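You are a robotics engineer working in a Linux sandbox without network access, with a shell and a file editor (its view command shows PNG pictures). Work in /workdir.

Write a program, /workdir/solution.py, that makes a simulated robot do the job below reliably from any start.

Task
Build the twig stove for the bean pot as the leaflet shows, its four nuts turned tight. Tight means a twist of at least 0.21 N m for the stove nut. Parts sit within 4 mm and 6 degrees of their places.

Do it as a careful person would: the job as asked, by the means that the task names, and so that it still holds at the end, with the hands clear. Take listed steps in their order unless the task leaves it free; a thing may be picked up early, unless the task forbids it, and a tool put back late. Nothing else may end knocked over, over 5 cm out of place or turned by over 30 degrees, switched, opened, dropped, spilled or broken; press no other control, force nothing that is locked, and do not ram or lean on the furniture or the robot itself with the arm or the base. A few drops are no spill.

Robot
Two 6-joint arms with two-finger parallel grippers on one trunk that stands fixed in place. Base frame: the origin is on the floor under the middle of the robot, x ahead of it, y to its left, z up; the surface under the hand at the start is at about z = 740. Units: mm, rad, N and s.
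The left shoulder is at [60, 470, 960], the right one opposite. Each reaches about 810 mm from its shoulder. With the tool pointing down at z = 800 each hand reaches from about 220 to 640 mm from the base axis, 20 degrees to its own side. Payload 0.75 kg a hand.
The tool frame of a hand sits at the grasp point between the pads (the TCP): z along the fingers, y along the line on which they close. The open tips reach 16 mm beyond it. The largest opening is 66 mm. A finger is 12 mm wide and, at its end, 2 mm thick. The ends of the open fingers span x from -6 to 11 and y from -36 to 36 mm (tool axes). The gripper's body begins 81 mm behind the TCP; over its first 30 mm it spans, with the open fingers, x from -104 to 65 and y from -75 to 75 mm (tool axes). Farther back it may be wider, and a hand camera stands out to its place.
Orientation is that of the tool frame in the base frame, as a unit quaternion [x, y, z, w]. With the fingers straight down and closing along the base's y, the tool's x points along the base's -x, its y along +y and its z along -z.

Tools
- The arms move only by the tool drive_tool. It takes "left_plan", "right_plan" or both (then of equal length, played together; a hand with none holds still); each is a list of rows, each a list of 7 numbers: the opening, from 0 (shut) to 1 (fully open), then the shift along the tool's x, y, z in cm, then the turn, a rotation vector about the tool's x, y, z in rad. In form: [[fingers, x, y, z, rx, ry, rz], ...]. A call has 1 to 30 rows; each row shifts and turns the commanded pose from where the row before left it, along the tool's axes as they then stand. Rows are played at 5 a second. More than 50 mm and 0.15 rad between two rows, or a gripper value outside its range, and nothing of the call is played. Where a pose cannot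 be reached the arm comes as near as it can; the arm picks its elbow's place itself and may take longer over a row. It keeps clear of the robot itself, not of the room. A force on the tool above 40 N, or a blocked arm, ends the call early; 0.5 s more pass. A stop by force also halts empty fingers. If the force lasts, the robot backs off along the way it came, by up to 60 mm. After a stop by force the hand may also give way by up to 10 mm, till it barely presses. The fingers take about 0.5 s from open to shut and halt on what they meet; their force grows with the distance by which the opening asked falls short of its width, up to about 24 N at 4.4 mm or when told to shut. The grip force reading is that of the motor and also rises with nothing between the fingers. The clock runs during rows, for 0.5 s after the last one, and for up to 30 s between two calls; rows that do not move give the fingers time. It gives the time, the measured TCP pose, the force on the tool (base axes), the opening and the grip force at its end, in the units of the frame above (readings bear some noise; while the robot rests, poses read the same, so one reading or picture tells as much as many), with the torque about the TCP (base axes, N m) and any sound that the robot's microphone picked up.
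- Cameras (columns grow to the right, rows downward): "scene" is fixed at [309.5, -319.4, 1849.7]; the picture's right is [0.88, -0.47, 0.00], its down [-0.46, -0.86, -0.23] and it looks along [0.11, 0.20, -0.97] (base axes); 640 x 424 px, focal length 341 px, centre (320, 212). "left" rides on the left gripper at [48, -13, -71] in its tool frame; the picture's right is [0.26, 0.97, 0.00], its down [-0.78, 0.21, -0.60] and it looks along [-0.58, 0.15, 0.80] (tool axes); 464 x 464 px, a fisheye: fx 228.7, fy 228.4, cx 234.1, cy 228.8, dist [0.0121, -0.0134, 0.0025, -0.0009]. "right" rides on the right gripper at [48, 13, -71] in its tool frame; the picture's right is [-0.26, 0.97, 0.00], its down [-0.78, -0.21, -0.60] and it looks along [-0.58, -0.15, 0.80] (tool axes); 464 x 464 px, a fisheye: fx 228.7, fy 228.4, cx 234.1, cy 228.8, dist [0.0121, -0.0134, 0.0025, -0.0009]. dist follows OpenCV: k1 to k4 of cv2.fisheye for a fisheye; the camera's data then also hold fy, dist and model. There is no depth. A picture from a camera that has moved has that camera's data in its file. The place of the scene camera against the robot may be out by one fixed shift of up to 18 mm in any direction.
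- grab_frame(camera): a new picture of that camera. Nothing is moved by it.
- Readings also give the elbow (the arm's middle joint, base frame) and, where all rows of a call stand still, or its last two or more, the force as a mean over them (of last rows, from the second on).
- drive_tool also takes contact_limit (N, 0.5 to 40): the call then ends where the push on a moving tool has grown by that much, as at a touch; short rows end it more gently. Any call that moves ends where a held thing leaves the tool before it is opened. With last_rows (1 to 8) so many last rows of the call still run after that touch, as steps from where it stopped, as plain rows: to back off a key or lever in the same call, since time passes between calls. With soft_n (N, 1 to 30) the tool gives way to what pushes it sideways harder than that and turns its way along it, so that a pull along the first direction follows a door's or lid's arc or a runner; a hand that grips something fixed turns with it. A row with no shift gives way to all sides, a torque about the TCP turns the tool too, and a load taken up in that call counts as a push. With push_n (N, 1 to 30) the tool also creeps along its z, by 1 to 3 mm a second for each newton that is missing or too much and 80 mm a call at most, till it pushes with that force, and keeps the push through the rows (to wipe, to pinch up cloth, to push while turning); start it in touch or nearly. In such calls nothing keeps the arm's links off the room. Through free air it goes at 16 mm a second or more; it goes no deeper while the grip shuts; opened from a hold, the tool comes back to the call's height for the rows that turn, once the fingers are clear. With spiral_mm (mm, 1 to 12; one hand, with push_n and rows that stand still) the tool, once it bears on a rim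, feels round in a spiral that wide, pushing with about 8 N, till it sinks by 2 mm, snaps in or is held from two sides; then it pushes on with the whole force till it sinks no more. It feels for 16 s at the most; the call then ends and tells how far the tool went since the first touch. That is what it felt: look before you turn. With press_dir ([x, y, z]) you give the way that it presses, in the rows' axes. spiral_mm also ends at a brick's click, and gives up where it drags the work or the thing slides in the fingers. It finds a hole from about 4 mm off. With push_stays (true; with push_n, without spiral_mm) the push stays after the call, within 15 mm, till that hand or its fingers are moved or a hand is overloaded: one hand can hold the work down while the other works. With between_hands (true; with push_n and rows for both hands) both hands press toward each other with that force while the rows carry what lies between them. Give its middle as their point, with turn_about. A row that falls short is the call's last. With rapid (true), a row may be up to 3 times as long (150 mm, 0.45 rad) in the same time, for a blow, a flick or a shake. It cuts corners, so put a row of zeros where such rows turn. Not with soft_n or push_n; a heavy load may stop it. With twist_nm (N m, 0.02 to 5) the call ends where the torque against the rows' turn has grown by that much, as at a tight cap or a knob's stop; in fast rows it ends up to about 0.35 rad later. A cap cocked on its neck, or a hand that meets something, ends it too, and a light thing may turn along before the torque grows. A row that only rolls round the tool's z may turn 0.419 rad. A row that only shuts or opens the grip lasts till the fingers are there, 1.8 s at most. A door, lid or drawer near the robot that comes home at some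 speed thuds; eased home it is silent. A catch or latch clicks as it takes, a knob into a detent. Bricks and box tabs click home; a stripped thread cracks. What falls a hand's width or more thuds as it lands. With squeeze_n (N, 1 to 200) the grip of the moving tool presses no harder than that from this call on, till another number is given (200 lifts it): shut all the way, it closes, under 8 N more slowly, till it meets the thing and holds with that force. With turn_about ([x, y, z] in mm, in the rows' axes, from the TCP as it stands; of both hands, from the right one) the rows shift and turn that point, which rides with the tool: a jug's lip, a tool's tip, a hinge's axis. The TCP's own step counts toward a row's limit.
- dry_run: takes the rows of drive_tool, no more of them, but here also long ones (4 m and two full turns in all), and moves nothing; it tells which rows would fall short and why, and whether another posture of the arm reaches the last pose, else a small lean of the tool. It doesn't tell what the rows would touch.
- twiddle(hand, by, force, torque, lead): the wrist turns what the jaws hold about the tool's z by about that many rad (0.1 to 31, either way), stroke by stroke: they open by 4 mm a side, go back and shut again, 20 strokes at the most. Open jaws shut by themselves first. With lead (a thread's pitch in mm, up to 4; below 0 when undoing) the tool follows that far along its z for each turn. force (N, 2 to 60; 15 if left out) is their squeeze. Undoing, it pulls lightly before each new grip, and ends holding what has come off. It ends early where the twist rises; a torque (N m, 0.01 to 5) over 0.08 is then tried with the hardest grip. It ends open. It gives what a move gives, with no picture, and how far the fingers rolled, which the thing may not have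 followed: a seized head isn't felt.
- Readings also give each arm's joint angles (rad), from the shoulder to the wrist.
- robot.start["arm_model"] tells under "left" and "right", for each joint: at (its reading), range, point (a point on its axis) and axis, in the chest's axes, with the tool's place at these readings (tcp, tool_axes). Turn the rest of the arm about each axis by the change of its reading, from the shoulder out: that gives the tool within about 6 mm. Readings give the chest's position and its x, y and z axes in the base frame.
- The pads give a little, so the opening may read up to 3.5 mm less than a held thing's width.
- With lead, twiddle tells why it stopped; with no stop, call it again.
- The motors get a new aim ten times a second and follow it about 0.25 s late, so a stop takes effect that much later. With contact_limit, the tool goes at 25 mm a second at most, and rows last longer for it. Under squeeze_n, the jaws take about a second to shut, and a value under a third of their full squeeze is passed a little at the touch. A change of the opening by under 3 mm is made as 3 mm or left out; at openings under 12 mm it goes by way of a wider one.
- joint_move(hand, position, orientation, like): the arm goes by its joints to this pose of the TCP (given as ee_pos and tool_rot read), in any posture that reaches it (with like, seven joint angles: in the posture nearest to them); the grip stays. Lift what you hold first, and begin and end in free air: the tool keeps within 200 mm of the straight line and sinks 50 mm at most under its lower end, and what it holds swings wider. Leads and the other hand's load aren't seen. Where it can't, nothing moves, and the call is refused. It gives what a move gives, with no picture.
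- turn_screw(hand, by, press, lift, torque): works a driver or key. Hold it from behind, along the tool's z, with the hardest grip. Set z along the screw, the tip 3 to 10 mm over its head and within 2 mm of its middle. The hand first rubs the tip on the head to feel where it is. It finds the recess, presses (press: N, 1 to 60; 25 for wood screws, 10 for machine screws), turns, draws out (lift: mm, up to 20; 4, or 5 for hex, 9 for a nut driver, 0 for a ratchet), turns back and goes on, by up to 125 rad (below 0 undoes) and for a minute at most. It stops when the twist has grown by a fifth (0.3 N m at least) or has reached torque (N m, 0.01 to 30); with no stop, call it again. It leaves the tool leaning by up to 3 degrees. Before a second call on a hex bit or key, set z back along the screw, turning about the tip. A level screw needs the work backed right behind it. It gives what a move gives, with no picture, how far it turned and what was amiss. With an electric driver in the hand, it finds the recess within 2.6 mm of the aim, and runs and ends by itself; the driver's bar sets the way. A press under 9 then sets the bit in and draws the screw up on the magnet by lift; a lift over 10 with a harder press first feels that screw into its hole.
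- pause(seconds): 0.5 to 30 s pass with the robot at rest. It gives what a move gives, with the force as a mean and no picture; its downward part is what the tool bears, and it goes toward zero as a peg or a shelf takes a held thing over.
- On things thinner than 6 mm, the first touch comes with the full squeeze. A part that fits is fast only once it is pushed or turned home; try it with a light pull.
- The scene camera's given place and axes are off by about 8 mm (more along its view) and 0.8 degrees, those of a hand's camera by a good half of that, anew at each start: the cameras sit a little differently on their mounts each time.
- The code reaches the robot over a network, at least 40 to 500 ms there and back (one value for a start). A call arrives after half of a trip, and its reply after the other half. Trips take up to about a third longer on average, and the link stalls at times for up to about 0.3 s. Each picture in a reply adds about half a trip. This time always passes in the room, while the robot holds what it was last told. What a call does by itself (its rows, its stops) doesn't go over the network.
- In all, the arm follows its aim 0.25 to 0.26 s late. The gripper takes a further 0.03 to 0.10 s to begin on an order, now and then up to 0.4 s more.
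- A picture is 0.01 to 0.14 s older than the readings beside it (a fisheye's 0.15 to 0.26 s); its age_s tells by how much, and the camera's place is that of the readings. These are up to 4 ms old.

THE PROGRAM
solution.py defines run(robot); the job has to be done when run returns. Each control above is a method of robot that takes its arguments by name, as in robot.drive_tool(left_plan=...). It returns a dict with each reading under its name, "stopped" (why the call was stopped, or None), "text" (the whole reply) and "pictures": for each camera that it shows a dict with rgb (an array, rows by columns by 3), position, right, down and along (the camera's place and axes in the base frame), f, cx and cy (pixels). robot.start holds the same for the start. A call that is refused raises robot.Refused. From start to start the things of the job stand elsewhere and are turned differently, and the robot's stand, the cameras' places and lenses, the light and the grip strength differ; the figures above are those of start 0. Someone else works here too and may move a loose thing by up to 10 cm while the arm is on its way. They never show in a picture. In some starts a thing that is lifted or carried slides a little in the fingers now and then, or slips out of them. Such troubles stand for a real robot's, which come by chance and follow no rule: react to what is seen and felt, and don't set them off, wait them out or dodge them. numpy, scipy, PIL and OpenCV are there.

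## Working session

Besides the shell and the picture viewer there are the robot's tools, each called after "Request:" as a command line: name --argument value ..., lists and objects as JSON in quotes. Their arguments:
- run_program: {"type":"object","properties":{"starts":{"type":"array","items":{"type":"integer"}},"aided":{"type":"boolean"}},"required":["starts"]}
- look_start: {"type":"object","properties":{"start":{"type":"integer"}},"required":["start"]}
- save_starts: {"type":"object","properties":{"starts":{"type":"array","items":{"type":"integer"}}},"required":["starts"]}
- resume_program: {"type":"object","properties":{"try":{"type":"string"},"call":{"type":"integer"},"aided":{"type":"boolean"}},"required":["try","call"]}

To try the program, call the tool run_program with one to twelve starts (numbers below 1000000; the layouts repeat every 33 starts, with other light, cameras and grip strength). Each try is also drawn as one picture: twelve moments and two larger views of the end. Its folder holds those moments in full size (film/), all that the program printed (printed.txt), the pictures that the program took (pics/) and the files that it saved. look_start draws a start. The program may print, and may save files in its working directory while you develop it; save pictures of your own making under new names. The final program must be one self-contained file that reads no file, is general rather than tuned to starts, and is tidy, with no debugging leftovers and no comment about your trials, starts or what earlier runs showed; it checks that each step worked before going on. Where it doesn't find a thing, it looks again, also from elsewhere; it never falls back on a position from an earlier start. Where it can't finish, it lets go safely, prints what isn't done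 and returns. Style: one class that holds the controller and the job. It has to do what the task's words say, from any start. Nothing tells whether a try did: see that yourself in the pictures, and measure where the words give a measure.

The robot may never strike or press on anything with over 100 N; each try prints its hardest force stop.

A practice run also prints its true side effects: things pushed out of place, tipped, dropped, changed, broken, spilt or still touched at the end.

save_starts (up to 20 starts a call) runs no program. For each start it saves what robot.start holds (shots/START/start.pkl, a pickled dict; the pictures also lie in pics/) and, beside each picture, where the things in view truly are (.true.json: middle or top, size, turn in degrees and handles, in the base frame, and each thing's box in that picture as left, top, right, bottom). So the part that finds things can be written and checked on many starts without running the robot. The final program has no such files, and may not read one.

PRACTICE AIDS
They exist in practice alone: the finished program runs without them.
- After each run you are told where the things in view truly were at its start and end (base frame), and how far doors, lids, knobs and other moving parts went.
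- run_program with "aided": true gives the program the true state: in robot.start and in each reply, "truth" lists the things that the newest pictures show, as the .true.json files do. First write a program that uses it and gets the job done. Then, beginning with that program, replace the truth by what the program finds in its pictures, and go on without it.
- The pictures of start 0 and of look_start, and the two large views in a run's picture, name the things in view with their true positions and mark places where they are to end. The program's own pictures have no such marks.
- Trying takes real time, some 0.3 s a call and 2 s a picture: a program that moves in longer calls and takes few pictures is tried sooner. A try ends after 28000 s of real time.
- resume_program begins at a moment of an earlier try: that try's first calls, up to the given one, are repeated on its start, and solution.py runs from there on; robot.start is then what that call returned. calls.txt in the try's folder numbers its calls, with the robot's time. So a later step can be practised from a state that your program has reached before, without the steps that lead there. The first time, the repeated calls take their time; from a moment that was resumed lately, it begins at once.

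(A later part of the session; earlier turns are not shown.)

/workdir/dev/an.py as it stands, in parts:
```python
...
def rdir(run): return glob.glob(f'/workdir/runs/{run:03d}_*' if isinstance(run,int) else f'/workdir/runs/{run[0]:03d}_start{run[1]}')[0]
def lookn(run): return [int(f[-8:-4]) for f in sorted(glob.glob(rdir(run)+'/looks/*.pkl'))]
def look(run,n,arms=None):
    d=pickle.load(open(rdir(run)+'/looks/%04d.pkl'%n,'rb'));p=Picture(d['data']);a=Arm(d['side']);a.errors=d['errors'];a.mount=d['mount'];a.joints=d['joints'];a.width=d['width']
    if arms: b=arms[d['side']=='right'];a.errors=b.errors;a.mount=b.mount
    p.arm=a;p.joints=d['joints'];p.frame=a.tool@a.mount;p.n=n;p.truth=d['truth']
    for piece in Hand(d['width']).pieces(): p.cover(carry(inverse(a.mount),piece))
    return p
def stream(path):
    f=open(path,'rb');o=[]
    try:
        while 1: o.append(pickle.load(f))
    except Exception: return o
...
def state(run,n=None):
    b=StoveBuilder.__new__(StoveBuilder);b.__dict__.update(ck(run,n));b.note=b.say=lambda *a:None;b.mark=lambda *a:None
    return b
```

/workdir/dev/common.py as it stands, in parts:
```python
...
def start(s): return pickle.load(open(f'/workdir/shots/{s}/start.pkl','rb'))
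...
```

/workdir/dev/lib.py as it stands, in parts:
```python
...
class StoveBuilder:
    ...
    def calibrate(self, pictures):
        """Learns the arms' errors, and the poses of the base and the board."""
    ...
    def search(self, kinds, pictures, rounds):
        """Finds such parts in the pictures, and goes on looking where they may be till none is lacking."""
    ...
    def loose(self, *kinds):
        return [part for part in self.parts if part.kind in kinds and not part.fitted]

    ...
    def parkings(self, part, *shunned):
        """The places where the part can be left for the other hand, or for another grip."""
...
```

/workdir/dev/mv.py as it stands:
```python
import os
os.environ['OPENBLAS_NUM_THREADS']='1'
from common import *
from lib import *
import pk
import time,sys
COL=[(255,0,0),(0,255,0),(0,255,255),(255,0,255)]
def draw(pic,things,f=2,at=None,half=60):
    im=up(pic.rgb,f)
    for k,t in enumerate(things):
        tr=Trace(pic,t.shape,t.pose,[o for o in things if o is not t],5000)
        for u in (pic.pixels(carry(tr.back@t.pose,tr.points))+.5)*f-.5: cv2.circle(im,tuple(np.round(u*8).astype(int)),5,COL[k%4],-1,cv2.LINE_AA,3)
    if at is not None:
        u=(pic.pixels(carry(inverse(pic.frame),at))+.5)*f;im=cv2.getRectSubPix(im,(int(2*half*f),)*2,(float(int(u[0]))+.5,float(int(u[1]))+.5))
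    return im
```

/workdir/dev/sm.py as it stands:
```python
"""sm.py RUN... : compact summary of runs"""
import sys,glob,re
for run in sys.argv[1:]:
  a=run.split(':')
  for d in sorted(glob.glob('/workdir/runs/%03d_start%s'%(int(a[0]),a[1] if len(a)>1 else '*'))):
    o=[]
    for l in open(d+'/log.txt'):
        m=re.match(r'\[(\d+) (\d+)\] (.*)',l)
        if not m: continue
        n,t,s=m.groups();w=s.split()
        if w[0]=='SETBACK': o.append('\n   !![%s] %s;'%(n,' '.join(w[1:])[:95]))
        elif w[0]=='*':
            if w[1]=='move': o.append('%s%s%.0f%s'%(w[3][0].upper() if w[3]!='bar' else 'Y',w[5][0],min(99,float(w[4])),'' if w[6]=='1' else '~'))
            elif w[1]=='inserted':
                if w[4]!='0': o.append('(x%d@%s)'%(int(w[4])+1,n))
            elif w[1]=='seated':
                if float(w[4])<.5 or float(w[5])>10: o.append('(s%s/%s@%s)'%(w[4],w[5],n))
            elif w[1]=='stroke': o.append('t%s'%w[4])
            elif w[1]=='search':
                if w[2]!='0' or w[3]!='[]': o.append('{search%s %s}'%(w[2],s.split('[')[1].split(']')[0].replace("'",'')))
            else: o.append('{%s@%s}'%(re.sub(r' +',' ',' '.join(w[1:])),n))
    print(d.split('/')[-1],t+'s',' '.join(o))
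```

Request:
run_program --starts '[34,35,37,42,43,51,55,61]' --aided true

```text
start 34: the program ran to its end; ended at 547 s after 263 calls; force stops 3, the hardest at 59 N; side effects: none; picture: runs/046_start34/film.png
truly, at the start (base frame, mm): stove base middle [469.0, -8.0, 821.0], turned -90.0 degrees; ash pan middle [527.0, 157.0, 763.0], turned -90.0 degrees; fire grate middle [402.0, 157.0, 766.0], turned -90.0 degrees; fire brick middle [512.0, -138.0, 795.0], turned 0.0 degrees; fire brick middle [512.0, -186.0, 795.0], turned 0.0 degrees; fire brick middle [512.0, -234.0, 795.0], turned 0.0 degrees; stove wall middle [507.0, -401.0, 801.0], turned 0.0 degrees; stove wall middle [507.0, -361.0, 801.0], turned 0.0 degrees; stove wall middle [507.0, -321.0, 801.0], turned 0.0 degrees; stove front middle [507.0, -281.0, 801.0], turned 0.0 degrees; stove top middle [492.0, 320.0, 771.0], turned -90.0 degrees; pot rest middle [260.0, 81.0, 762.0], turned -30.0 degrees; pot rest middle [291.0, -196.0, 774.0], turned -132.0 degrees; pot rest middle [414.0, -273.0, 774.0], turned -104.0 degrees; pot rest middle [413.0, -333.0, 774.0], turned 106.0 degrees; twig bar middle [273.0, -108.0, 758.0], turned 4.0 degrees
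truly, at the end (base frame, mm): stove base middle [469.0, -8.0, 821.0], turned -90.0 degrees; ash pan middle [493.0, -9.0, 783.0], turned -90.0 degrees; fire grate middle [494.0, -9.0, 801.0], turned -90.0 degrees; fire brick middle [493.0, -67.0, 815.0], turned 0.0 degrees; fire brick middle [512.0, -186.0, 795.0], turned 0.0 degrees; fire brick middle [492.0, 52.0, 815.0], turned -1.0 degrees; stove wall middle [507.0, -401.0, 801.0], turned 0.0 degrees; stove wall middle [507.0, -361.0, 801.0], turned 0.0 degrees; stove wall middle [507.0, -321.0, 801.0], turned 0.0 degrees; stove front middle [507.0, -281.0, 801.0], turned 0.0 degrees; stove top middle [492.0, 320.0, 771.0], turned -90.0 degrees; pot rest middle [260.0, 81.0, 762.0], turned -30.0 degrees; pot rest middle [291.0, -196.0, 774.0], turned -132.0 degrees; pot rest middle [414.0, -273.0, 774.0], turned -104.0 degrees; pot rest middle [413.0, -333.0, 774.0], turned 106.0 degrees; twig bar middle [273.0, -108.0, 758.0], turned 4.0 degrees

start 35: the program did not end by itself; ended at 82 s after 38 calls; force stops 0; side effects: none; picture: runs/046_start35/film.png
truly, at the start (base frame, mm): stove base middle [519.0, -8.0, 821.0], turned -90.0 degrees; ash pan middle [577.0, 157.0, 763.0], turned -90.0 degrees; fire grate middle [452.0, 157.0, 766.0], turned -90.0 degrees; fire brick middle [562.0, -138.0, 795.0], turned 0.0 degrees; fire brick middle [562.0, -186.0, 795.0], turned 0.0 degrees; fire brick middle [562.0, -234.0, 795.0], turned 0.0 degrees; stove wall middle [557.0, -401.0, 801.0], turned 0.0 degrees; stove wall middle [557.0, -361.0, 801.0], turned 0.0 degrees; stove wall middle [557.0, -321.0, 801.0], turned 0.0 degrees; stove front middle [557.0, -281.0, 801.0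], turned 0.0 degrees; stove top middle [542.0, 320.0, 771.0], turned -90.0 degrees; pot rest middle [360.0, -48.0, 774.0], turned 103.0 degrees; pot rest middle [314.0, -29.0, 762.0], turned 118.0 degrees; pot rest middle [596.0, -466.0, 749.0], turned 0.0 degrees; pot rest middle [364.0, -344.0, 774.0], turned 6.0 degrees; twig bar middle [326.0, -386.0, 764.0], turned -170.0 degrees
truly, at the end (base frame, mm): stove base middle [519.0, -8.0, 821.0], turned -90.0 degrees; ash pan middle [577.0, 157.0, 763.0], turned -90.0 degrees; fire grate middle [452.0, 157.0, 766.0], turned -90.0 degrees; fire brick middle [562.0, -138.0, 795.0], turned 0.0 degrees; fire brick middle [562.0, -186.0, 795.0], turned 0.0 degrees; fire brick middle [562.0, -234.0, 795.0], turned 0.0 degrees; stove wall middle [557.0, -401.0, 801.0], turned 0.0 degrees; stove wall middle [557.0, -361.0, 801.0], turned 0.0 degrees; stove wall middle [557.0, -321.0, 801.0], turned 0.0 degrees; stove front middle [557.0, -281.0, 801.0], turned 0.0 degrees; stove top middle [542.0, 320.0, 771.0], turned -90.0 degrees; pot rest middle [360.0, -48.0, 774.0], turned 103.0 degrees; pot rest middle [314.0, -29.0, 762.0], turned 118.0 degrees; pot rest middle [596.0, -466.0, 749.0], turned 0.0 degrees; pot rest middle [364.0, -344.0, 774.0], turned 6.0 degrees; twig bar middle [326.0, -386.0, 764.0], turned -170.0 degrees

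start 37: the program ran to its end; ended at 938 s after 434 calls; force stops 0; side effects: none; picture: runs/046_start37/film.png
truly, at the start (base frame, mm): stove base middle [419.0, -108.0, 821.0], turned -90.0 degrees; ash pan middle [477.0, 57.0, 763.0], turned -90.0 degrees; fire grate middle [352.0, 57.0, 766.0], turned -90.0 degrees; fire brick middle [462.0, -238.0, 795.0], turned 0.0 degrees; fire brick middle [462.0, -286.0, 795.0], turned 0.0 degrees; fire brick middle [462.0, -334.0, 795.0], turned 0.0 degrees; stove wall middle [457.0, -501.0, 801.0], turned 0.0 degrees; stove wall middle [457.0, -461.0, 801.0], turned 0.0 degrees; stove wall middle [457.0, -421.0, 801.0], turned 0.0 degrees; stove front middle [457.0, -381.0, 801.0], turned 0.0 degrees; stove top middle [442.0, 220.0, 771.0], turned -90.0 degrees; pot rest middle [329.0, -506.0, 774.0], turned 131.0 degrees; pot rest middle [387.0, -296.0, 774.0], turned 177.0 degrees; pot rest middle [347.0, -366.0, 774.0], turned -167.0 degrees; pot rest middle [208.0, -193.0, 762.0], turned -162.0 degrees; twig bar middle [253.0, -233.0, 770.0], turned -63.0 degrees
truly, at the end (base frame, mm): stove base middle [419.0, -107.0, 821.0], turned -90.0 degrees; ash pan middle [441.0, -107.0, 783.0], turned -90.0 degrees; fire grate middle [442.0, -106.0, 801.0], turned -90.0 degrees; fire brick middle [442.0, -48.0, 815.0], turned -180.0 degrees; fire brick middle [501.0, -106.0, 815.0], turned -90.0 degrees; fire brick middle [442.0, -166.0, 815.0], turned 0.0 degrees; stove wall middle [568.0, -418.0, 783.0], turned -1.0 degrees; stove wall middle [442.0, -182.0, 821.0], turned -180.0 degrees; stove wall middle [450.0, -417.0, 786.0], turned 0.0 degrees; stove front middle [457.0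, -378.0, 801.0], turned 0.0 degrees; stove top middle [442.0, 221.0, 771.0], turned -90.0 degrees; pot rest middle [329.0, -505.0, 774.0], turned 131.0 degrees; pot rest middle [387.0, -295.0, 774.0], turned 177.0 degrees; pot rest middle [347.0, -365.0, 774.0], turned -167.0 degrees; pot rest middle [208.0, -193.0, 762.0], turned -162.0 degrees; twig bar middle [253.0, -232.0, 770.0], turned -63.0 degrees

start 42: the program ran to its end; ended at 1822 s after 686 calls; force stops 0; side effects: stove nut3 on the floor; picture: runs/046_start42/film.png
truly, at the start (base frame, mm): stove base middle [519.0, -108.0, 821.0], turned -90.0 degrees; ash pan middle [564.0, 39.0, 763.0], turned -4.0 degrees; fire grate middle [452.0, 57.0, 766.0], turned -90.0 degrees; fire brick middle [562.0, -238.0, 795.0], turned 0.0 degrees; fire brick middle [562.0, -286.0, 795.0], turned 0.0 degrees; fire brick middle [562.0, -334.0, 795.0], turned 0.0 degrees; stove wall middle [557.0, -501.0, 801.0], turned 0.0 degrees; stove wall middle [557.0, -461.0, 801.0], turned 0.0 degrees; stove wall middle [557.0, -421.0, 801.0], turned 0.0 degrees; stove front middle [557.0, -381.0, 801.0], turned 0.0 degrees; stove top middle [542.0, 220.0, 771.0], turned -90.0 degrees; pot rest middle [465.0, -271.0, 774.0], turned 17.0 degrees; pot rest middle [326.0, -343.0, 774.0], turned 45.0 degrees; pot rest middle [447.0, -418.0, 774.0], turned -20.0 degrees; pot rest middle [323.0, -452.0, 774.0], turned 15.0 degrees; twig bar middle [360.0, -321.0, 770.0], turned 91.0 degrees
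truly, at the end (base frame, mm): stove base middle [453.0, -116.0, 821.0], turned -91.0 degrees; ash pan middle [289.0, 163.0, 11.0], turned -24.0 degrees; fire grate middle [452.0, 57.0, 766.0], turned -90.0 degrees; fire brick middle [562.0, -238.0, 795.0], turned 0.0 degrees; fire brick middle [562.0, -286.0, 795.0], turned 0.0 degrees; fire brick middle [562.0, -334.0, 795.0], turned 0.0 degrees; stove wall middle [557.0, -501.0, 801.0], turned 0.0 degrees; stove wall middle [557.0, -461.0, 801.0], turned 0.0 degrees; stove wall middle [557.0, -421.0, 801.0], turned 0.0 degrees; stove front middle [557.0, -381.0, 801.0], turned 0.0 degrees; stove top middle [542.0, 220.0, 771.0], turned -90.0 degrees; pot rest middle [465.0, -271.0, 774.0], turned 17.0 degrees; pot rest middle [326.0, -343.0, 774.0], turned 45.0 degrees; pot rest middle [447.0, -418.0, 774.0], turned -20.0 degrees; pot rest middle [323.0, -452.0, 774.0], turned 15.0 degrees; twig bar middle [360.0, -321.0, 770.0], turned 91.0 degrees

start 43: the program ran to its end; ended at 712 s after 419 calls; force stops 11, the hardest at 41 N; side effects: none; picture: runs/046_start43/film.png
truly, at the start (base frame, mm): stove base middle [400.0, -96.0, 821.0], turned 92.0 degrees; ash pan middle [477.0, 57.0, 763.0], turned -90.0 degrees; fire grate middle [352.0, 57.0, 766.0], turned -90.0 degrees; fire brick middle [462.0, -238.0, 795.0], turned 0.0 degrees; fire brick middle [462.0, -286.0, 795.0], turned 0.0 degrees; fire brick middle [462.0, -334.0, 795.0], turned 0.0 degrees; stove wall middle [457.0, -501.0, 801.0], turned 0.0 degrees; stove wall middle [457.0, -461.0, 801.0], turned 0.0 degrees; stove wall middle [457.0, -421.0, 801.0], turned 0.0 degrees; stove front middle [457.0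, -381.0, 801.0], turned 0.0 degrees; stove top middle [442.0, 220.0, 771.0], turned -90.0 degrees; pot rest middle [328.0, -479.0, 774.0], turned 89.0 degrees; pot rest middle [389.0, -227.0, 774.0], turned 63.0 degrees; pot rest middle [259.0, -88.0, 774.0], turned -7.0 degrees; pot rest middle [395.0, -529.0, 774.0], turned -67.0 degrees; twig bar middle [259.0, -461.0, 770.0], turned 28.0 degrees
truly, at the end (base frame, mm): stove base middle [345.0, -112.0, 821.0], turned 87.0 degrees; ash pan middle [323.0, -111.0, 783.0], turned -93.0 degrees; fire grate middle [322.0, -111.0, 801.0], turned -93.0 degrees; fire brick middle [317.0, -169.0, 815.0], turned -2.0 degrees; fire brick middle [263.0, -107.0, 815.0], turned 87.0 degrees; fire brick middle [324.0, -51.0, 815.0], turned 177.0 degrees; stove wall middle [325.0, -36.0, 821.0], turned -3.0 degrees; stove wall middle [246.0, -106.0, 821.0], turned 87.0 degrees; stove wall middle [318.0, -185.0, 821.0], turned 177.0 degrees; stove front middle [395.0, -116.0, 821.0], turned 87.0 degrees; stove top middle [446.0, 55.0, 772.0], turned 180.0 degrees; pot rest middle [328.0, -479.0, 774.0], turned 89.0 degrees; pot rest middle [296.0, -343.0, 777.0], turned -116.0 degrees; pot rest middle [297.0, -294.0, 777.0], turned 83.0 degrees; pot rest middle [395.0, -529.0, 774.0], turned -67.0 degrees; twig bar middle [259.0, -461.0, 770.0], turned 28.0 degrees

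start 51: the program did not end by itself; ended at 79 s after 43 calls; force stops 0; side effects: none; picture: runs/046_start51/film.png
truly, at the start (base frame, mm): stove base middle [391.0, -56.0, 816.0], turned -91.0 degrees; ash pan middle [572.0, 102.0, 763.0], turned -89.0 degrees; fire grate middle [447.0, 100.0, 766.0], turned -89.0 degrees; fire brick middle [562.0, -193.0, 795.0], turned 1.0 degrees; fire brick middle [562.0, -241.0, 795.0], turned 1.0 degrees; fire brick middle [563.0, -289.0, 795.0], turned 1.0 degrees; stove wall middle [561.0, -456.0, 801.0], turned 1.0 degrees; stove wall middle [560.0, -416.0, 801.0], turned 1.0 degrees; stove wall middle [559.0, -376.0, 801.0], turned 1.0 degrees; stove front middle [559.0, -336.0, 801.0], turned 1.0 degrees; stove top middle [535.0, 265.0, 771.0], turned -89.0 degrees; pot rest middle [325.0, -353.0, 774.0], turned -37.0 degrees; pot rest middle [521.0, -501.0, 762.0], turned -163.0 degrees; pot rest middle [473.0, -178.0, 774.0], turned -61.0 degrees; pot rest middle [585.0, -70.0, 774.0], turned -61.0 degrees; twig bar middle [644.0, -267.0, 764.0], turned 53.0 degrees
truly, at the end (base frame, mm): stove base middle [391.0, -56.0, 816.0], turned -91.0 degrees; ash pan middle [572.0, 102.0, 763.0], turned -89.0 degrees; fire grate middle [447.0, 100.0, 766.0], turned -89.0 degrees; fire brick middle [562.0, -193.0, 795.0], turned 1.0 degrees; fire brick middle [562.0, -241.0, 795.0], turned 1.0 degrees; fire brick middle [563.0, -289.0, 795.0], turned 1.0 degrees; stove wall middle [561.0, -456.0, 801.0], turned 1.0 degrees; stove wall middle [560.0, -416.0, 801.0], turned 1.0 degrees; stove wall middle [559.0, -376.0, 801.0], turned 1.0 degrees; stove front middle [559.0, -336.0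, 801.0], turned 1.0 degrees; stove top middle [535.0, 265.0, 771.0], turned -89.0 degrees; pot rest middle [325.0, -353.0, 774.0], turned -37.0 degrees; pot rest middle [521.0, -501.0, 762.0], turned -163.0 degrees; pot rest middle [473.0, -178.0, 774.0], turned -61.0 degrees; pot rest middle [585.0, -70.0, 774.0], turned -61.0 degrees; twig bar middle [644.0, -267.0, 764.0], turned 53.0 degrees

start 55: the program ran to its end; ended at 740 s after 426 calls; force stops 14, the hardest at 40 N; side effects: none; picture: runs/046_start55/film.png
truly, at the start (base frame, mm): stove base middle [462.0, -169.0, 821.0], turned -88.0 degrees; ash pan middle [514.0, -2.0, 763.0], turned -88.0 degrees; fire grate middle [278.0, -130.0, 762.0], turned -163.0 degrees; fire brick middle [511.0, -298.0, 795.0], turned 2.0 degrees; fire brick middle [512.0, -346.0, 795.0], turned 2.0 degrees; fire brick middle [514.0, -394.0, 795.0], turned 2.0 degrees; stove wall middle [516.0, -561.0, 801.0], turned 2.0 degrees; stove wall middle [514.0, -521.0, 801.0], turned 2.0 degrees; stove wall middle [513.0, -481.0, 801.0], turned 2.0 degrees; stove front middle [511.0, -441.0, 801.0], turned 2.0 degrees; stove top middle [473.0, 159.0, 771.0], turned -88.0 degrees; pot rest middle [315.0, -266.0, 774.0], turned 156.0 degrees; pot rest middle [301.0, -534.0, 774.0], turned 150.0 degrees; pot rest middle [604.0, -303.0, 762.0], turned -15.0 degrees; pot rest middle [302.0, -335.0, 774.0], turned -81.0 degrees; twig bar middle [305.0, -433.0, 770.0], turned -124.0 degrees
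truly, at the end (base frame, mm): stove base middle [438.0, -175.0, 821.0], turned -88.0 degrees; ash pan middle [462.0, -174.0, 783.0], turned -89.0 degrees; fire grate middle [463.0, -175.0, 801.0], turned 91.0 degrees; fire brick middle [520.0, -173.0, 815.0], turned 91.0 degrees; fire brick middle [464.0, -234.0, 815.0], turned -179.0 degrees; fire brick middle [460.0, -116.0, 815.0], turned -179.0 degrees; stove wall middle [537.0, -173.0, 821.0], turned -88.0 degrees; stove wall middle [460.0, -100.0, 821.0], turned -178.0 degrees; stove wall middle [465.0, -250.0, 821.0], turned -179.0 degrees; stove front middle [387.0, -177.0, 821.0], turned -88.0 degrees; stove top middle [323.0, -54.0, 821.0], turned 30.0 degrees; pot rest middle [348.0, -359.0, 777.0], turned -75.0 degrees; pot rest middle [300.0, -534.0, 774.0], turned 150.0 degrees; pot rest middle [604.0, -303.0, 762.0], turned -15.0 degrees; pot rest middle [302.0, -335.0, 774.0], turned -81.0 degrees; twig bar middle [304.0, -433.0, 770.0], turned -124.0 degrees

start 61: the program ran to its end; ended at 799 s after 352 calls; force stops 0; side effects: stove brick1 on the floor; stove brick2 on the floor; stove nut2 on the floor; picture: runs/046_start61/film.png
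truly, at the start (base frame, mm): stove base middle [558.0, 21.0, 821.0], turned -92.0 degrees; ash pan middle [621.0, 184.0, 763.0], turned -92.0 degrees; fire grate middle [496.0, 187.0, 766.0], turned -92.0 degrees; fire brick middle [598.0, -111.0, 795.0], turned -2.0 degrees; fire brick middle [596.0, -159.0, 795.0], turned -2.0 degrees; fire brick middle [595.0, -207.0, 795.0], turned -2.0 degrees; stove wall middle [585.0, -373.0, 801.0], turned -2.0 degrees; stove wall middle [586.0, -333.0, 801.0], turned -2.0 degrees; stove wall middle [587.0, -293.0, 801.0], turned -2.0 degrees; stove front middle [589.0, -253.0, 801.0], turned -2.0 degrees; stove top middle [591.0, 348.0, 771.0], turned -92.0 degrees; pot rest middle [516.0, -137.0, 774.0], turned -151.0 degrees; pot rest middle [396.0, -2.0, 774.0], turned -82.0 degrees; pot rest middle [666.0, -121.0, 774.0], turned 162.0 degrees; pot rest middle [471.0, -320.0, 774.0], turned 63.0 degrees; twig bar middle [521.0, -402.0, 770.0], turned -11.0 degrees
truly, at the end (base frame, mm): stove base middle [493.0, 46.0, 821.0], turned -99.0 degrees; ash pan middle [517.0, 41.0, 783.0], turned -98.0 degrees; fire grate middle [518.0, 41.0, 801.0], turned 82.0 degrees; fire brick middle [507.0, -16.0, 815.0], turned -8.0 degrees; fire brick middle [269.0, -298.0, 9.0], turned -167.0 degrees; fire brick middle [434.0, 97.0, 43.0], turned -140.0 degrees; stove wall middle [585.0, -373.0, 801.0], turned -2.0 degrees; stove wall middle [586.0, -333.0, 801.0], turned -2.0 degrees; stove wall middle [587.0, -293.0, 801.0], turned -2.0 degrees; stove front middle [588.0, -253.0, 801.0], turned -2.0 degrees; stove top middle [590.0, 348.0, 771.0], turned -92.0 degrees; pot rest middle [515.0, -137.0, 774.0], turned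 -151.0 degrees; pot rest middle [431.0, -160.0, 777.0], turned 3.0 degrees; pot rest middle [666.0, -120.0, 774.0], turned 162.0 degrees; pot rest middle [470.0, -320.0, 774.0], turned 63.0 degrees; twig bar middle [521.0, -401.0, 770.0], turned -11.0 degrees
```

```bash
cd /workdir/dev; python sm.py 46
```

```text
046_start34 547s {calibrated 38 [ 6 7 17]@37} {search0 pot rest} {search1 } Yr4 
   !![51] stopped in row 7 (right hand): the force on the tool passed its limit at 40 N (the readings are; {found twig bar 0.69 570.0 [ -2.6 -4. 6.7 -11.4 -0.7 4.1]@58} Yr4 
   !![62] stopped in row 1 (right hand): the force on the tool passed its limit at 59 N (the readings are; {found twig bar 0.68 574.0 [-4.3 -0.2 5.8 -2.7 0.4 0.8]@70} Yl99 
   !![70] no hand can take the twig bar to its place; {found twig bar 0.67 568.0 [ 0.7 -7.4 2.4 -17.3 -0.5 0.5]@78} Yr4 
   !![82] stopped in row 5 (right hand): the force on the tool passed its limit at 45 N (the readings are; {found twig bar 0.69 590.0 [-4.1 -0.2 5.5 -0.9 0.2 1.4]@89} Pl2 Gl1 Br0 Br3~ Bl0 Bl99~ 
   !![214] no hand can take the fire brick to its place; {found fire brick 0.68 690.68 [-0.4 -1.4 1. -0.3 0.2 0.5]@223} Bl99~ 
   !![223] no hand can take the fire brick to its place; {found fire brick 0.65 758.76 [-0.4 1.6 1. 0.7 -0.4 -0.5]@230} Bl99~ 
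   !![230] no hand can take the fire brick to its place; {found fire brick 0.62 759.28 [ 0.9 -2. -0.8 -0.7 0.2 -0.1]@237} Bl99~ 
   !![237] no hand can take the fire brick to its place; {found fire brick 0.65 785.75 [-0.4 1.4 0.6 0.4 -0.8 -0. ]@244} Bl99~ 
   !![244] no hand can take the fire brick to its place; 
   !![248] row 1 steps farther than a row can; nothing moved; {found fire brick 0.67 782.02 [-0.2 -0.6 -0.3 0.1 0.6 0. ]@255} Bl99~ 
   !![255] no hand can take the fire brick to its place; {found fire brick 0.67 784.08 [-0.5 1.1 0.2 0.3 0.2 -0.1]@262} Bl99~ 
   !![262] no hand can take the fire brick to its place;
046_start35 82s {calibrated 40 [5 5 7]@38}
046_start37 930s {calibrated 38 [ 4 15 27]@38} {search0 pot rest} {search1 } Pl4~ Pr1 Gr0 Br0 Br0 Br0 Wr2 
   !![205] stopped in row 7 (right hand): the held thing left the tool; the commanded pose is now the meas; {found stove wall 0.24 1860.23 [ 7.1 -12.3 5.2 -3.7 -1.3 0.6]@213} {search0 stove wall} {search1 stove wall} {search2 stove wall} {search3 stove wall} {search4 stove wall} {search5 stove wall} Wr2 Wr2 
   !![322] the stove wall can't be put down as it is held; 
   !![361] a straight move would leave the arm's reach; 
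   !![367] a straight move would leave the arm's reach; 
   !![413] a straight move would leave the arm's reach; 
   !![416] the stove wall can't be put down as it is held; 
   !![419] the stove wall can't be put down as it is held; 
   !![422] the stove wall can't be put down as it is held; 
   !![425] the stove wall can't be put down as it is held; 
   !![425] the stove wall can't be put down as it is held; 
   !![430] a pose was out of reach;
046_start42 1822s {calibrated 36 [ 5 14 30]@37} Nl5~ Nr4~ 
   !![83] the stove nut is not where it was; {found stove nut 0.32 304.0 [ 4.9 -12.3 16.7 -11.7 7.5 -8.2]@90} {draw [-85.65 -0. -0. ] 1.11 right@90} 
   !![101] stopped in row 7 (right hand): the arm was blocked; the commanded pose is now the measured one; {base 0.58 7175.5 [-14.1 3. -0.7 -0.1 -0.1 -1.8]@110} Pl5~ 
   !![112] the ash pan has moved; {found ash pan 0.61 1442.34 [ -1.8 1.1 -0.6 -10.2 1.2 -2.4]@120} Pl5~ (x2@150) 
   !![153] the ash pan is not where it was; {found ash pan 0.14 1682.28 [-0.9 -1.4 1.7 1.4 2.3 0.3]@162} Pr2 
   !![165] the ash pan has moved; {base 0.63 7034.48 [-0.3 0.3 1.2 0.1 0.1 0.2]@173} {found ash pan 0.52 1321.77 [-7.1 0.7 6.9 12.4 -9.7 -0.5]@178} Pr2 
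   !![185] the fingers did not get the ash pan; {base 0.64 7207.98 [ 0.1 -0.5 -0. 0.1 0.1 0.1]@193} {found ash pan 0.41 1037.93 [-6.8 5.2 -0.9 8.1 0.9 -2.8]@197} {search0 ash pan} {search1 ash pan} {search2 ash pan} {search3 ash pan} {search4 ash pan} {search5 ash pan} {search0 ash pan} {search1 ash pan} {search2 ash pan} {search3 ash pan} {search4 ash pan} {search5 ash pan} {search6 ash pan} 
   !![369] no ash pan was found; {base 0.61 6857.27 [-0.1 0.5 -0.2 0.1 -0. -0.2]@377} {search0 ash pan} {search1 ash pan} {search2 ash pan} {search3 ash pan} {search4 ash pan} {search5 ash pan} {search6 ash pan} 
   !![478] no ash pan was found; {base 0.57 7324.95 [ 0.1 0.7 -0.3 -0.3 -0.3 0.1]@488} {search0 ash pan} {search1 ash pan} {search2 ash pan} {search3 ash pan} {search4 ash pan} {search5 ash pan} {search6 ash pan} 
   !![582] no ash pan was found; {base 0.6 7431.7 [ 0.1 -0.4 -0.1 0.2 0.2 0.1]@591} {search0 ash pan} {search1 ash pan} {search2 ash pan} {search3 ash pan} {search4 ash pan} {search5 ash pan} {search6 ash pan} 
   !![685] no ash pan was found;
046_start43 712s {calibrated 39 [ 4 4 33]@39} Rr0~ Rr0~ {draw [-62.43 -0. -0. ] 1.31 right@90} 
   !![103] stopped in row 6 (right hand): the arm was blocked; the commanded pose is now the measured one; {base 0.66 7185.36 [ 11.4 -10.5 -0.2 -0.5 0. -2.5]@111} {draw [-20.64 -0. -0. ] 1.11 right@111} {base 0.69 6913.1 [ 0.3 -6.3 -0.1 0.1 -0.1 -2.2]@129} Pl2 Gr0 Br0 Br0 Br0 Wr2 Wr2 Wr2 Fr0 Tl0 
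   !![381] stopped in row 7 (left hand): the force on the tool passed its limit at 40 N (the readings are ; 
   !![385] stopped in row 4 (left hand): the force on the tool passed its limit at 40 N (the readings are ; 
   !![389] stopped in row 4 (left hand): the force on the tool passed its limit at 40 N (the readings are ; 
   !![393] stopped in row 3 (left hand): the force on the tool passed its limit at 40 N (the readings are ; 
   !![397] stopped in row 6 (left hand): the force on the tool passed its limit at 40 N (the readings are ; 
   !![401] stopped in row 3 (left hand): the force on the tool passed its limit at 40 N (the readings are ; 
   !![407] stopped in row 3 (left hand): the force on the tool passed its limit at 41 N (the readings are ; 
   !![411] stopped in row 4 (left hand): the force on the tool passed its limit at 40 N (the readings are ; 
   !![412] stopped in row 21 (left hand): the force on the tool passed its limit at 40 N (the readings are;
046_start51 79s {calibrated 39 [3 3 3]@43}
046_start55 740s {calibrated 35 [ 7 10 11]@38} Nr6~ Rr0~ {draw [-33.48 -0. -0. ] 1.11 right@87} {base 0.6 6840.14 [ 1.4 -0.4 -0.8 -0.2 -0.1 -0.6]@106} Pr2 Gr1 Br0 Br0 (x2@212) Br0 Wr2 Wr2 Wr2 Fr0 (x2@358) Tl3~ Tr0 
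   !![392] stopped in row 5 (right hand): the force on the tool passed its limit at 40 N (the readings are; 
   !![396] stopped in row 6 (right hand): the force on the tool passed its limit at 40 N (the readings are; 
   !![398] stopped in row 8 (right hand): the force on the tool passed its limit at 40 N (the readings are; 
   !![402] stopped in row 7 (right hand): the force on the tool passed its limit at 40 N (the readings are; 
   !![406] stopped in row 8 (right hand): the force on the tool passed its limit at 40 N (the readings are; 
   !![408] stopped in row 9 (right hand): the force on the tool passed its limit at 40 N (the readings are; 
   !![410] stopped in row 7 (right hand): the force on the tool passed its limit at 40 N (the readings are; 
   !![414] stopped in row 8 (right hand): the force on the tool passed its limit at 40 N (the readings are; 
   !![415] stopped in row 7 (right hand): the force on the tool passed its limit at 40 N (the readings are; 
   !![417] stopped in row 8 (right hand): the force on the tool passed its limit at 40 N (the readings are; 
   !![419] stopped in row 8 (right hand): the force on the tool passed its limit at 40 N (the readings are;
046_start61 799s {calibrated 37 [ 4 6 10]@38} Nl5~ Rr0~ {draw [-85.77 -0. -0. ] 1.76 left@80} 
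   !![89] stopped in row 8 (left hand): the arm was blocked; the commanded pose is now the measured one; {base 0.59 7088.03 [-10.2 -13.6 0.7 0.2 -0. -6.5]@99} {draw [-51.86 -0. -0. ] 1.11 left@99} 
   !![113] stopped in row 8 (left hand): the arm was blocked; the commanded pose is now the measured one; {base 0.58 7423.33 [-15. -5.1 -0.6 0. -0.2 0.4]@122} {draw [-20.2 -0. -0. ] 1.11 left@122} {base 0.63 7156.65 [ 0.8 -3.6 0.5 -0.2 0.2 -1. ]@141} Pl1 Gl0 Br1 Br3~ Bl0 
   !![258] the fingers did not get the fire brick; {found fire brick 0.18 644.63 [-5.4 -7.7 -2.2 -0.2 1.6 -2.2]@267} Bl0 
   !![270] the fire brick is not where it was; {base 0.52 5859.72 [-0.5 -0. -1.7 -0.3 -0.2 0.1]@278} {found fire brick 0.26 587.88 [-8.5 -9.2 -0.9 -0.7 -1.3 -3.4]@283} Bl99~ 
   !![283] no hand can take the fire brick to its place; {found fire brick 0.37 687.67 [ 9.5 -0.4 1.3 2.4 -0.1 0.9]@291} Bl99~ 
   !![291] no hand can take the fire brick to its place; {found fire brick 0.16 594.52 [ 8.3 10.1 9.1 12.8 -5.6 4.8]@298} Br3~ 
   !![300] the fire brick is not where it was; {found fire brick 0.19 895.42 [ 6.4 1.5 -2. 2.6 4.6 -4.5]@307} Br4~ 
   !![328] the fire brick is not where it was; {found fire brick 0.18 608.4 [ 9.9 -8.9 -5.5 -5.5 -1.3 0.4]@335} Bl99~ 
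   !![335] no hand can take the fire brick to its place; {base 0.55 6418.03 [ 0.1 -0.3 1.4 0.4 0.2 0. ]@344} {found fire brick 0.67 130.15 [ 10.3 6.3 17.1 -0.4 -10.2 -0.7]@348} Bl2 
   !![351] the fire brick is not where it was;
```

```bash
cd /workdir/dev; free -m; cat /sys/fs/cgroup/memory.max /sys/fs/cgroup/memory.peak /sys/fs/cgroup/memory.events 2>/dev/null; cat ../runs/046_start35/printed.txt | tail -5; df -h /workdir | tail -1; cat > /tmp/e.py <<'E'
from an import *
import resource,tracemalloc
b=state((46,35),38);print(resource.getrusage(0).ru_maxrss/1e3)
ps=[look((46,35),n,b.arms) for n in lookn((46,35))]
for p in ps: p.arm=b.arms[p.arm.side=='right']
tracemalloc.start()
b.calibrate(ps);print(resource.getrusage(0).ru_maxrss/1e3,np.array(tracemalloc.get_traced_memory())/1e6)
b.search([k for k in STEPS for _ in k.seats],ps,0);print(resource.getrusage(0).ru_maxrss/1e3,np.array(tracemalloc.get_traced_memory())/1e6)
p=b.loose(RESTS)[0];b.step=None;t=time.time();b.parkings(p);print(time.time()-t,resource.getrusage(0).ru_maxrss/1e3,np.array(tracemalloc.get_traced_memory())/1e6)
E
python - < /tmp/e.py
```

```text
               total        used        free      shared  buff/cache   available
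Mem:            3984         346        3384          13         481        3638
Swap:              0           0           0
/dev/vda        252G  3.9G   78G   5% /
97.22
283.72 [110.84 126.33]
320.564 [110.96 159.74]
2.9593582153320312 1278.128 [ 110.97 1082.15]
```

```bash
cd /workdir/dev; cat > lg.py <<'E'
"""lg.py RUN:START a b : log lines and calls"""
from an import *
a=sys.argv[1].split(':');r=int(a[0]) if len(a)==1 else tuple(map(int,a));lo,hi=map(int,sys.argv[2:4]);L={}
for l in open(rdir(r)+'/log.txt'):
    if l[0]=='[' and l[1].isdigit(): L.setdefault(int(l[1:].split()[0]),[]).append(' '.join(l.split()[2:])[:170])
for n,k,kw,rep in stream(rdir(r)+'/replies.pkl'):
    if lo<=n<=hi:
        o=''
        if k!='grab_frame':
            s=kw.get('hand') or ('left' if 'left_plan' in kw else 'right')
            o='%s%d %s w%s F%s '%(s[0],len(kw.get(s+'_plan',[])),np.round(rep[s+'_ee_pos']).astype(int),rep[s+'_width'],np.round(rep[s+'_ft_force']).astype(int))+(str(np.round(np.delete(rep[s+'_joint angles'],2),2)) if len(sys.argv)>4 else '')
        print(n,o+' | '.join(L.get(n,[])))
E
python lg.py 46:37 194 206 j; python lg.py 46:37 311 323;  python lg.py 46:43 372 385 j; python lg.py 46:55 385 392 j
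```

```text
194 r9 [441 -46 904] w28.4 F[ 0  0 -4] [ 0.87  0.77  0.91 -0.11  1.36 -2.26]
195 wide 0.56 0.56 [ 0.9 0.4 0.1 0.1 0.1 -0. ] | drift 0.56 2087.91 0.73 [ 0.7 0.1 0.2 -0.1 0.3 0. ] | * seated fire brick 0.83 0.44 [-0.3 -0.3 0.1 -0.1 0.2 0.2] | CHECKPOINT fitted fire brick | * move stove wall 1.51 right 1
196 r30 [ 462 -415  920] w18.4 F[ 9  2 -1] [ 0.16  0.24  1.73 -0.05  1.17  0.13]
197 r7 [ 457 -419  880] w18.4 F[1 0 3] [ 0.15  0.29  1.81 -0.06  1.04  0.16]
198 wide 0.54 0.67 [ 5.1 -11.9 8.1 -7.8 -6.3 0.1] | again stove wall 0.67 694.05 7.27 [ 5.1 -11.9 8.1 -7.8 -6.3 0.1]
199 r14 [ 453 -416  880] w18.4 F[ 8  2 -2] [ 0.24  0.23  1.91 -0.25  0.94  0.35]settle [ 1.18 -1.02 -1.16]
200 r7 [ 452 -415  859] w18.4 F[0 1 4] [ 0.24  0.27  1.94 -0.26  0.88  0.37]settle [ 2.09 -1.69 0.17]
201 r1 [ 454 -416  859] w18.4 F[-6 -2  0] [ 0.24  0.28  1.93 -0.26  0.88  0.37]settle [-0.39 -0.07 0.09]
202 r1 [ 454 -413  859] w3.2 F[-4  2  1] [ 0.24  0.28  1.93 -0.26  0.87  0.38]gripped 3.2 3
203 r11 [ 455 -412  894] w2.4 F[ 2  1 -9] [ 0.24  0.22  1.87 -0.24  0.99  0.34]
204 hold 2.4 0.66 607 12.67 [-3.9 -0.1 7.6 -0.5 6. 0.2] | put 0.07
205 r30 [ 456 -412  975] w0.0 F[-1  0  0] [ 0.24  0.12  1.73 -0.21  1.23  0.28]TEXT stopped in row 7 (right hand): the held thing left the tool; the commanded pose is now the measured one | SETBACK stopped in row 7 (right hand): the held thing left the tool; the commanded pose is now the measured one
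206 r3 [ 456 -412  975] w0.0 F[-1 -1  0] [ 0.24  0.12  1.73 -0.21  1.23  0.28]
311 wide 0.76 0.78 [-0.4 0.3 3.8 -0.2 -0.6 0.1] | hold 2.4 0.76 637 1.71 [ 0.7 0.3 -4. 0.1 -0.9 -0. ] | wide 0.66 0.67 [-1.4 0.2 2.9 -0.1 0.9 -0.2] | drift 0.66 1306.53 3.59 [-1.4 0.2 3.1 -0.1 0.9 -0.2] | down 0 1.48 3.3 [ 0.55 0.5 -0.16] | * inserted stove wall 0 1.48 3.3
312 r1 [ 441 -182  870] w13.6 F[-2 -2 -1] 
313 r9 [ 442 -182  915] w13.6 F[ 1  0 -4] 
314 wide 0.63 0.61 [-0.7 0.5 1.1 -0.1 0.7 -0. ] | drift 0.63 2178.3 1.23 [-0.4 0.5 0.7 -0.1 0.5 0. ] | * seated stove wall 0.69 6.38 [ 1.2 -1.1 1.9 -1. 0.1 -0.1] | CHECKPOINT fitted stove wall | * move stove wall 1.97 right 1
315 r30 [ 463 -501  896] w18.4 F[10  0 -3] 
316 r2 [ 462 -502  876] w18.4 F[ 0 -1  3] 
317 wide 0.51 0.62 [ 13.9 -11.6 -1.4 -6.5 -12.6 1.3] | again stove wall 0.62 785.66 11.6 [ 13.9 -11.6 -1.4 -6.5 -12.6 1.3]
318 r18 [ 458 -500  866] w18.4 F[ 8  0 -2] settle [-0.74 0.6 0.42]
319 r7 [ 457 -498  846] w18.4 F[1 0 2] settle [-0.61 -0.92 1.31]
320 r1 [ 457 -495  844] w2.8 F[-6  1  1] gripped 2.8 3
321 r10 [ 456 -494  877] w2.4 F[ 1  0 -8] 
322 hold 2.4 0.66 619 10.19 [-2.6 -0.3 -6. -0.2 9.4 -0.3] | put inf | SETBACK the stove wall can't be put down as it is held
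323 r3 [ 456 -495  872] w2.4 F[ 0  1 -1] 
372 l14 [427 181 810] w21.4 F[1 0 3] [0.65 0.89 1.07 0.05 1.61 0.12]TEXT stops so far: 1
373 again stove top 0.75 2092.12 0.36 [-0.9 0.5 -1.2 -0.2 0.3 0.1]
374 l5 [427 182 802] w21.4 F[ 2 -1  3] [0.64 0.9  1.08 0.05 1.59 0.12]TEXT stops so far: 1 | settle [ 0.84 -0.29 0.41]
375 l7 [426 183 782] w21.4 F[-3  2  6] [0.64 0.93 1.08 0.05 1.55 0.11]TEXT stops so far: 1 | settle [ 1.61 -1.45 0.29]
376 l1 [428 181 782] w21.4 F[-9  8  2] [0.64 0.94 1.06 0.05 1.57 0.11]TEXT stops so far: 1 | settle [-0.05 0.12 0.27]
377 l1 [429 182 782] w3.4 F[-2  1  3] [0.64 0.94 1.06 0.06 1.57 0.12]TEXT stops so far: 1 | gripped 3.4 3.3
378 l7 [429 181 796] w3.7 F[  3  -2 -13] [0.64 0.92 1.05 0.06 1.6  0.11]TEXT stops so far: 1
379 hold 3.7 0.75 1968 2.04 [ 0.2 -0. -0.1 1.3 -0.2 4.4] | put 0.19
380 l30 [380  -1 924] w3.5 F[ 14 -25  -9] [ 1.02  0.75  0.88 -0.14  1.4  -1.7 ]TEXT stops so far: 1
381 l15 [353 -47 920] w3.7 F[ 0  0 -5] [ 1.11  0.75  0.92 -0.19  1.24 -2.21]TEXT stops so far: 2, the hardest at 40 N / stopped in row 7 (left hand): the force on the tool passed its limit at 40 N (the readings are from after the stop); the comma | SETBACK stopped in row 7 (left hand): the force on the tool passed its limit at 40 N (the readings are from after the stop); the commanded pose is now the measured one
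382 l3 [357 -44 918] w3.7 F[-3  6 -6] [ 1.11  0.75  0.92 -0.19  1.25 -2.21]TEXT stops so far: 2, the hardest at 40 N
383 l9 [356 -44 954] w3.7 F[ -1   2 -12] [ 1.11  0.75  0.8  -0.18  1.37 -2.22]TEXT stops so far: 2, the hardest at 40 N
384 l0 [353 -48 956] w3.7 F[  9 -19  -6] [ 1.12  0.75  0.79 -0.18  1.36 -2.24]TEXT stops so far: 2, the hardest at 40 N
385 l30 [373 -21 931] w3.7 F[-7 13 -8] [ 1.06  0.75  0.86 -0.17  1.36 -2.14]TEXT stops so far: 3, the hardest at 40 N / stopped in row 4 (left hand): the force on the tool passed its limit at 40 N (the readings are from after the stop); the comma | SETBACK stopped in row 4 (left hand): the force on the tool passed its limit at 40 N (the readings are from after the stop); the commanded pose is now the measured one
385 r5 [375   2 787] w21.5 F[-4 -7  3] [ 0.97  0.96  0.93  0.04  1.23 -1.08]settle [1.42 1.67 7.97]
386 r1 [377   3 790] w21.5 F[-4 -6 -1] [ 0.97  0.96  0.92  0.04  1.24 -1.08]settle [-0.52 0.22 4.38]
387 r7 [377   3 773] w21.8 F[-4 -7  4] [ 0.97  0.99  0.93  0.04  1.2  -1.08]settle [-0.26 0.55 1.9 ]
388 r1 [377   4 774] w21.5 F[ -6 -10   1] [ 0.97  0.99  0.92  0.04  1.21 -1.08]settle [-0.36 0.07 0.4 ]
389 r1 [377   3 775] w2.5 F[ -7 -12   1] [ 0.97  0.99  0.92  0.04  1.22 -1.09]gripped 2.5 3.3
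390 r7 [378   4 787] w3.0 F[  3   6 -14] [ 0.97  0.99  0.88  0.03  1.27 -1.08]
391 hold 3.0 0.82 1720 1.02 [ 0. 0.1 -0.3 -3. -0.5 0.4] | put 0.02
392 r17 [373  -2 803] w3.0 F[ 2  1 -3] [ 0.97  0.99  0.83  0.03  1.38 -1.09]TEXT stops so far: 1, the hardest at 40 N / stopped in row 5 (right hand): the force on the tool passed its limit at 40 N (the readings are from after the stop); the comm | SETBACK stopped in row 5 (right hand): the force on the tool passed its limit at 40 N (the readings are from after the stop); the commanded pose is now the measured one
```

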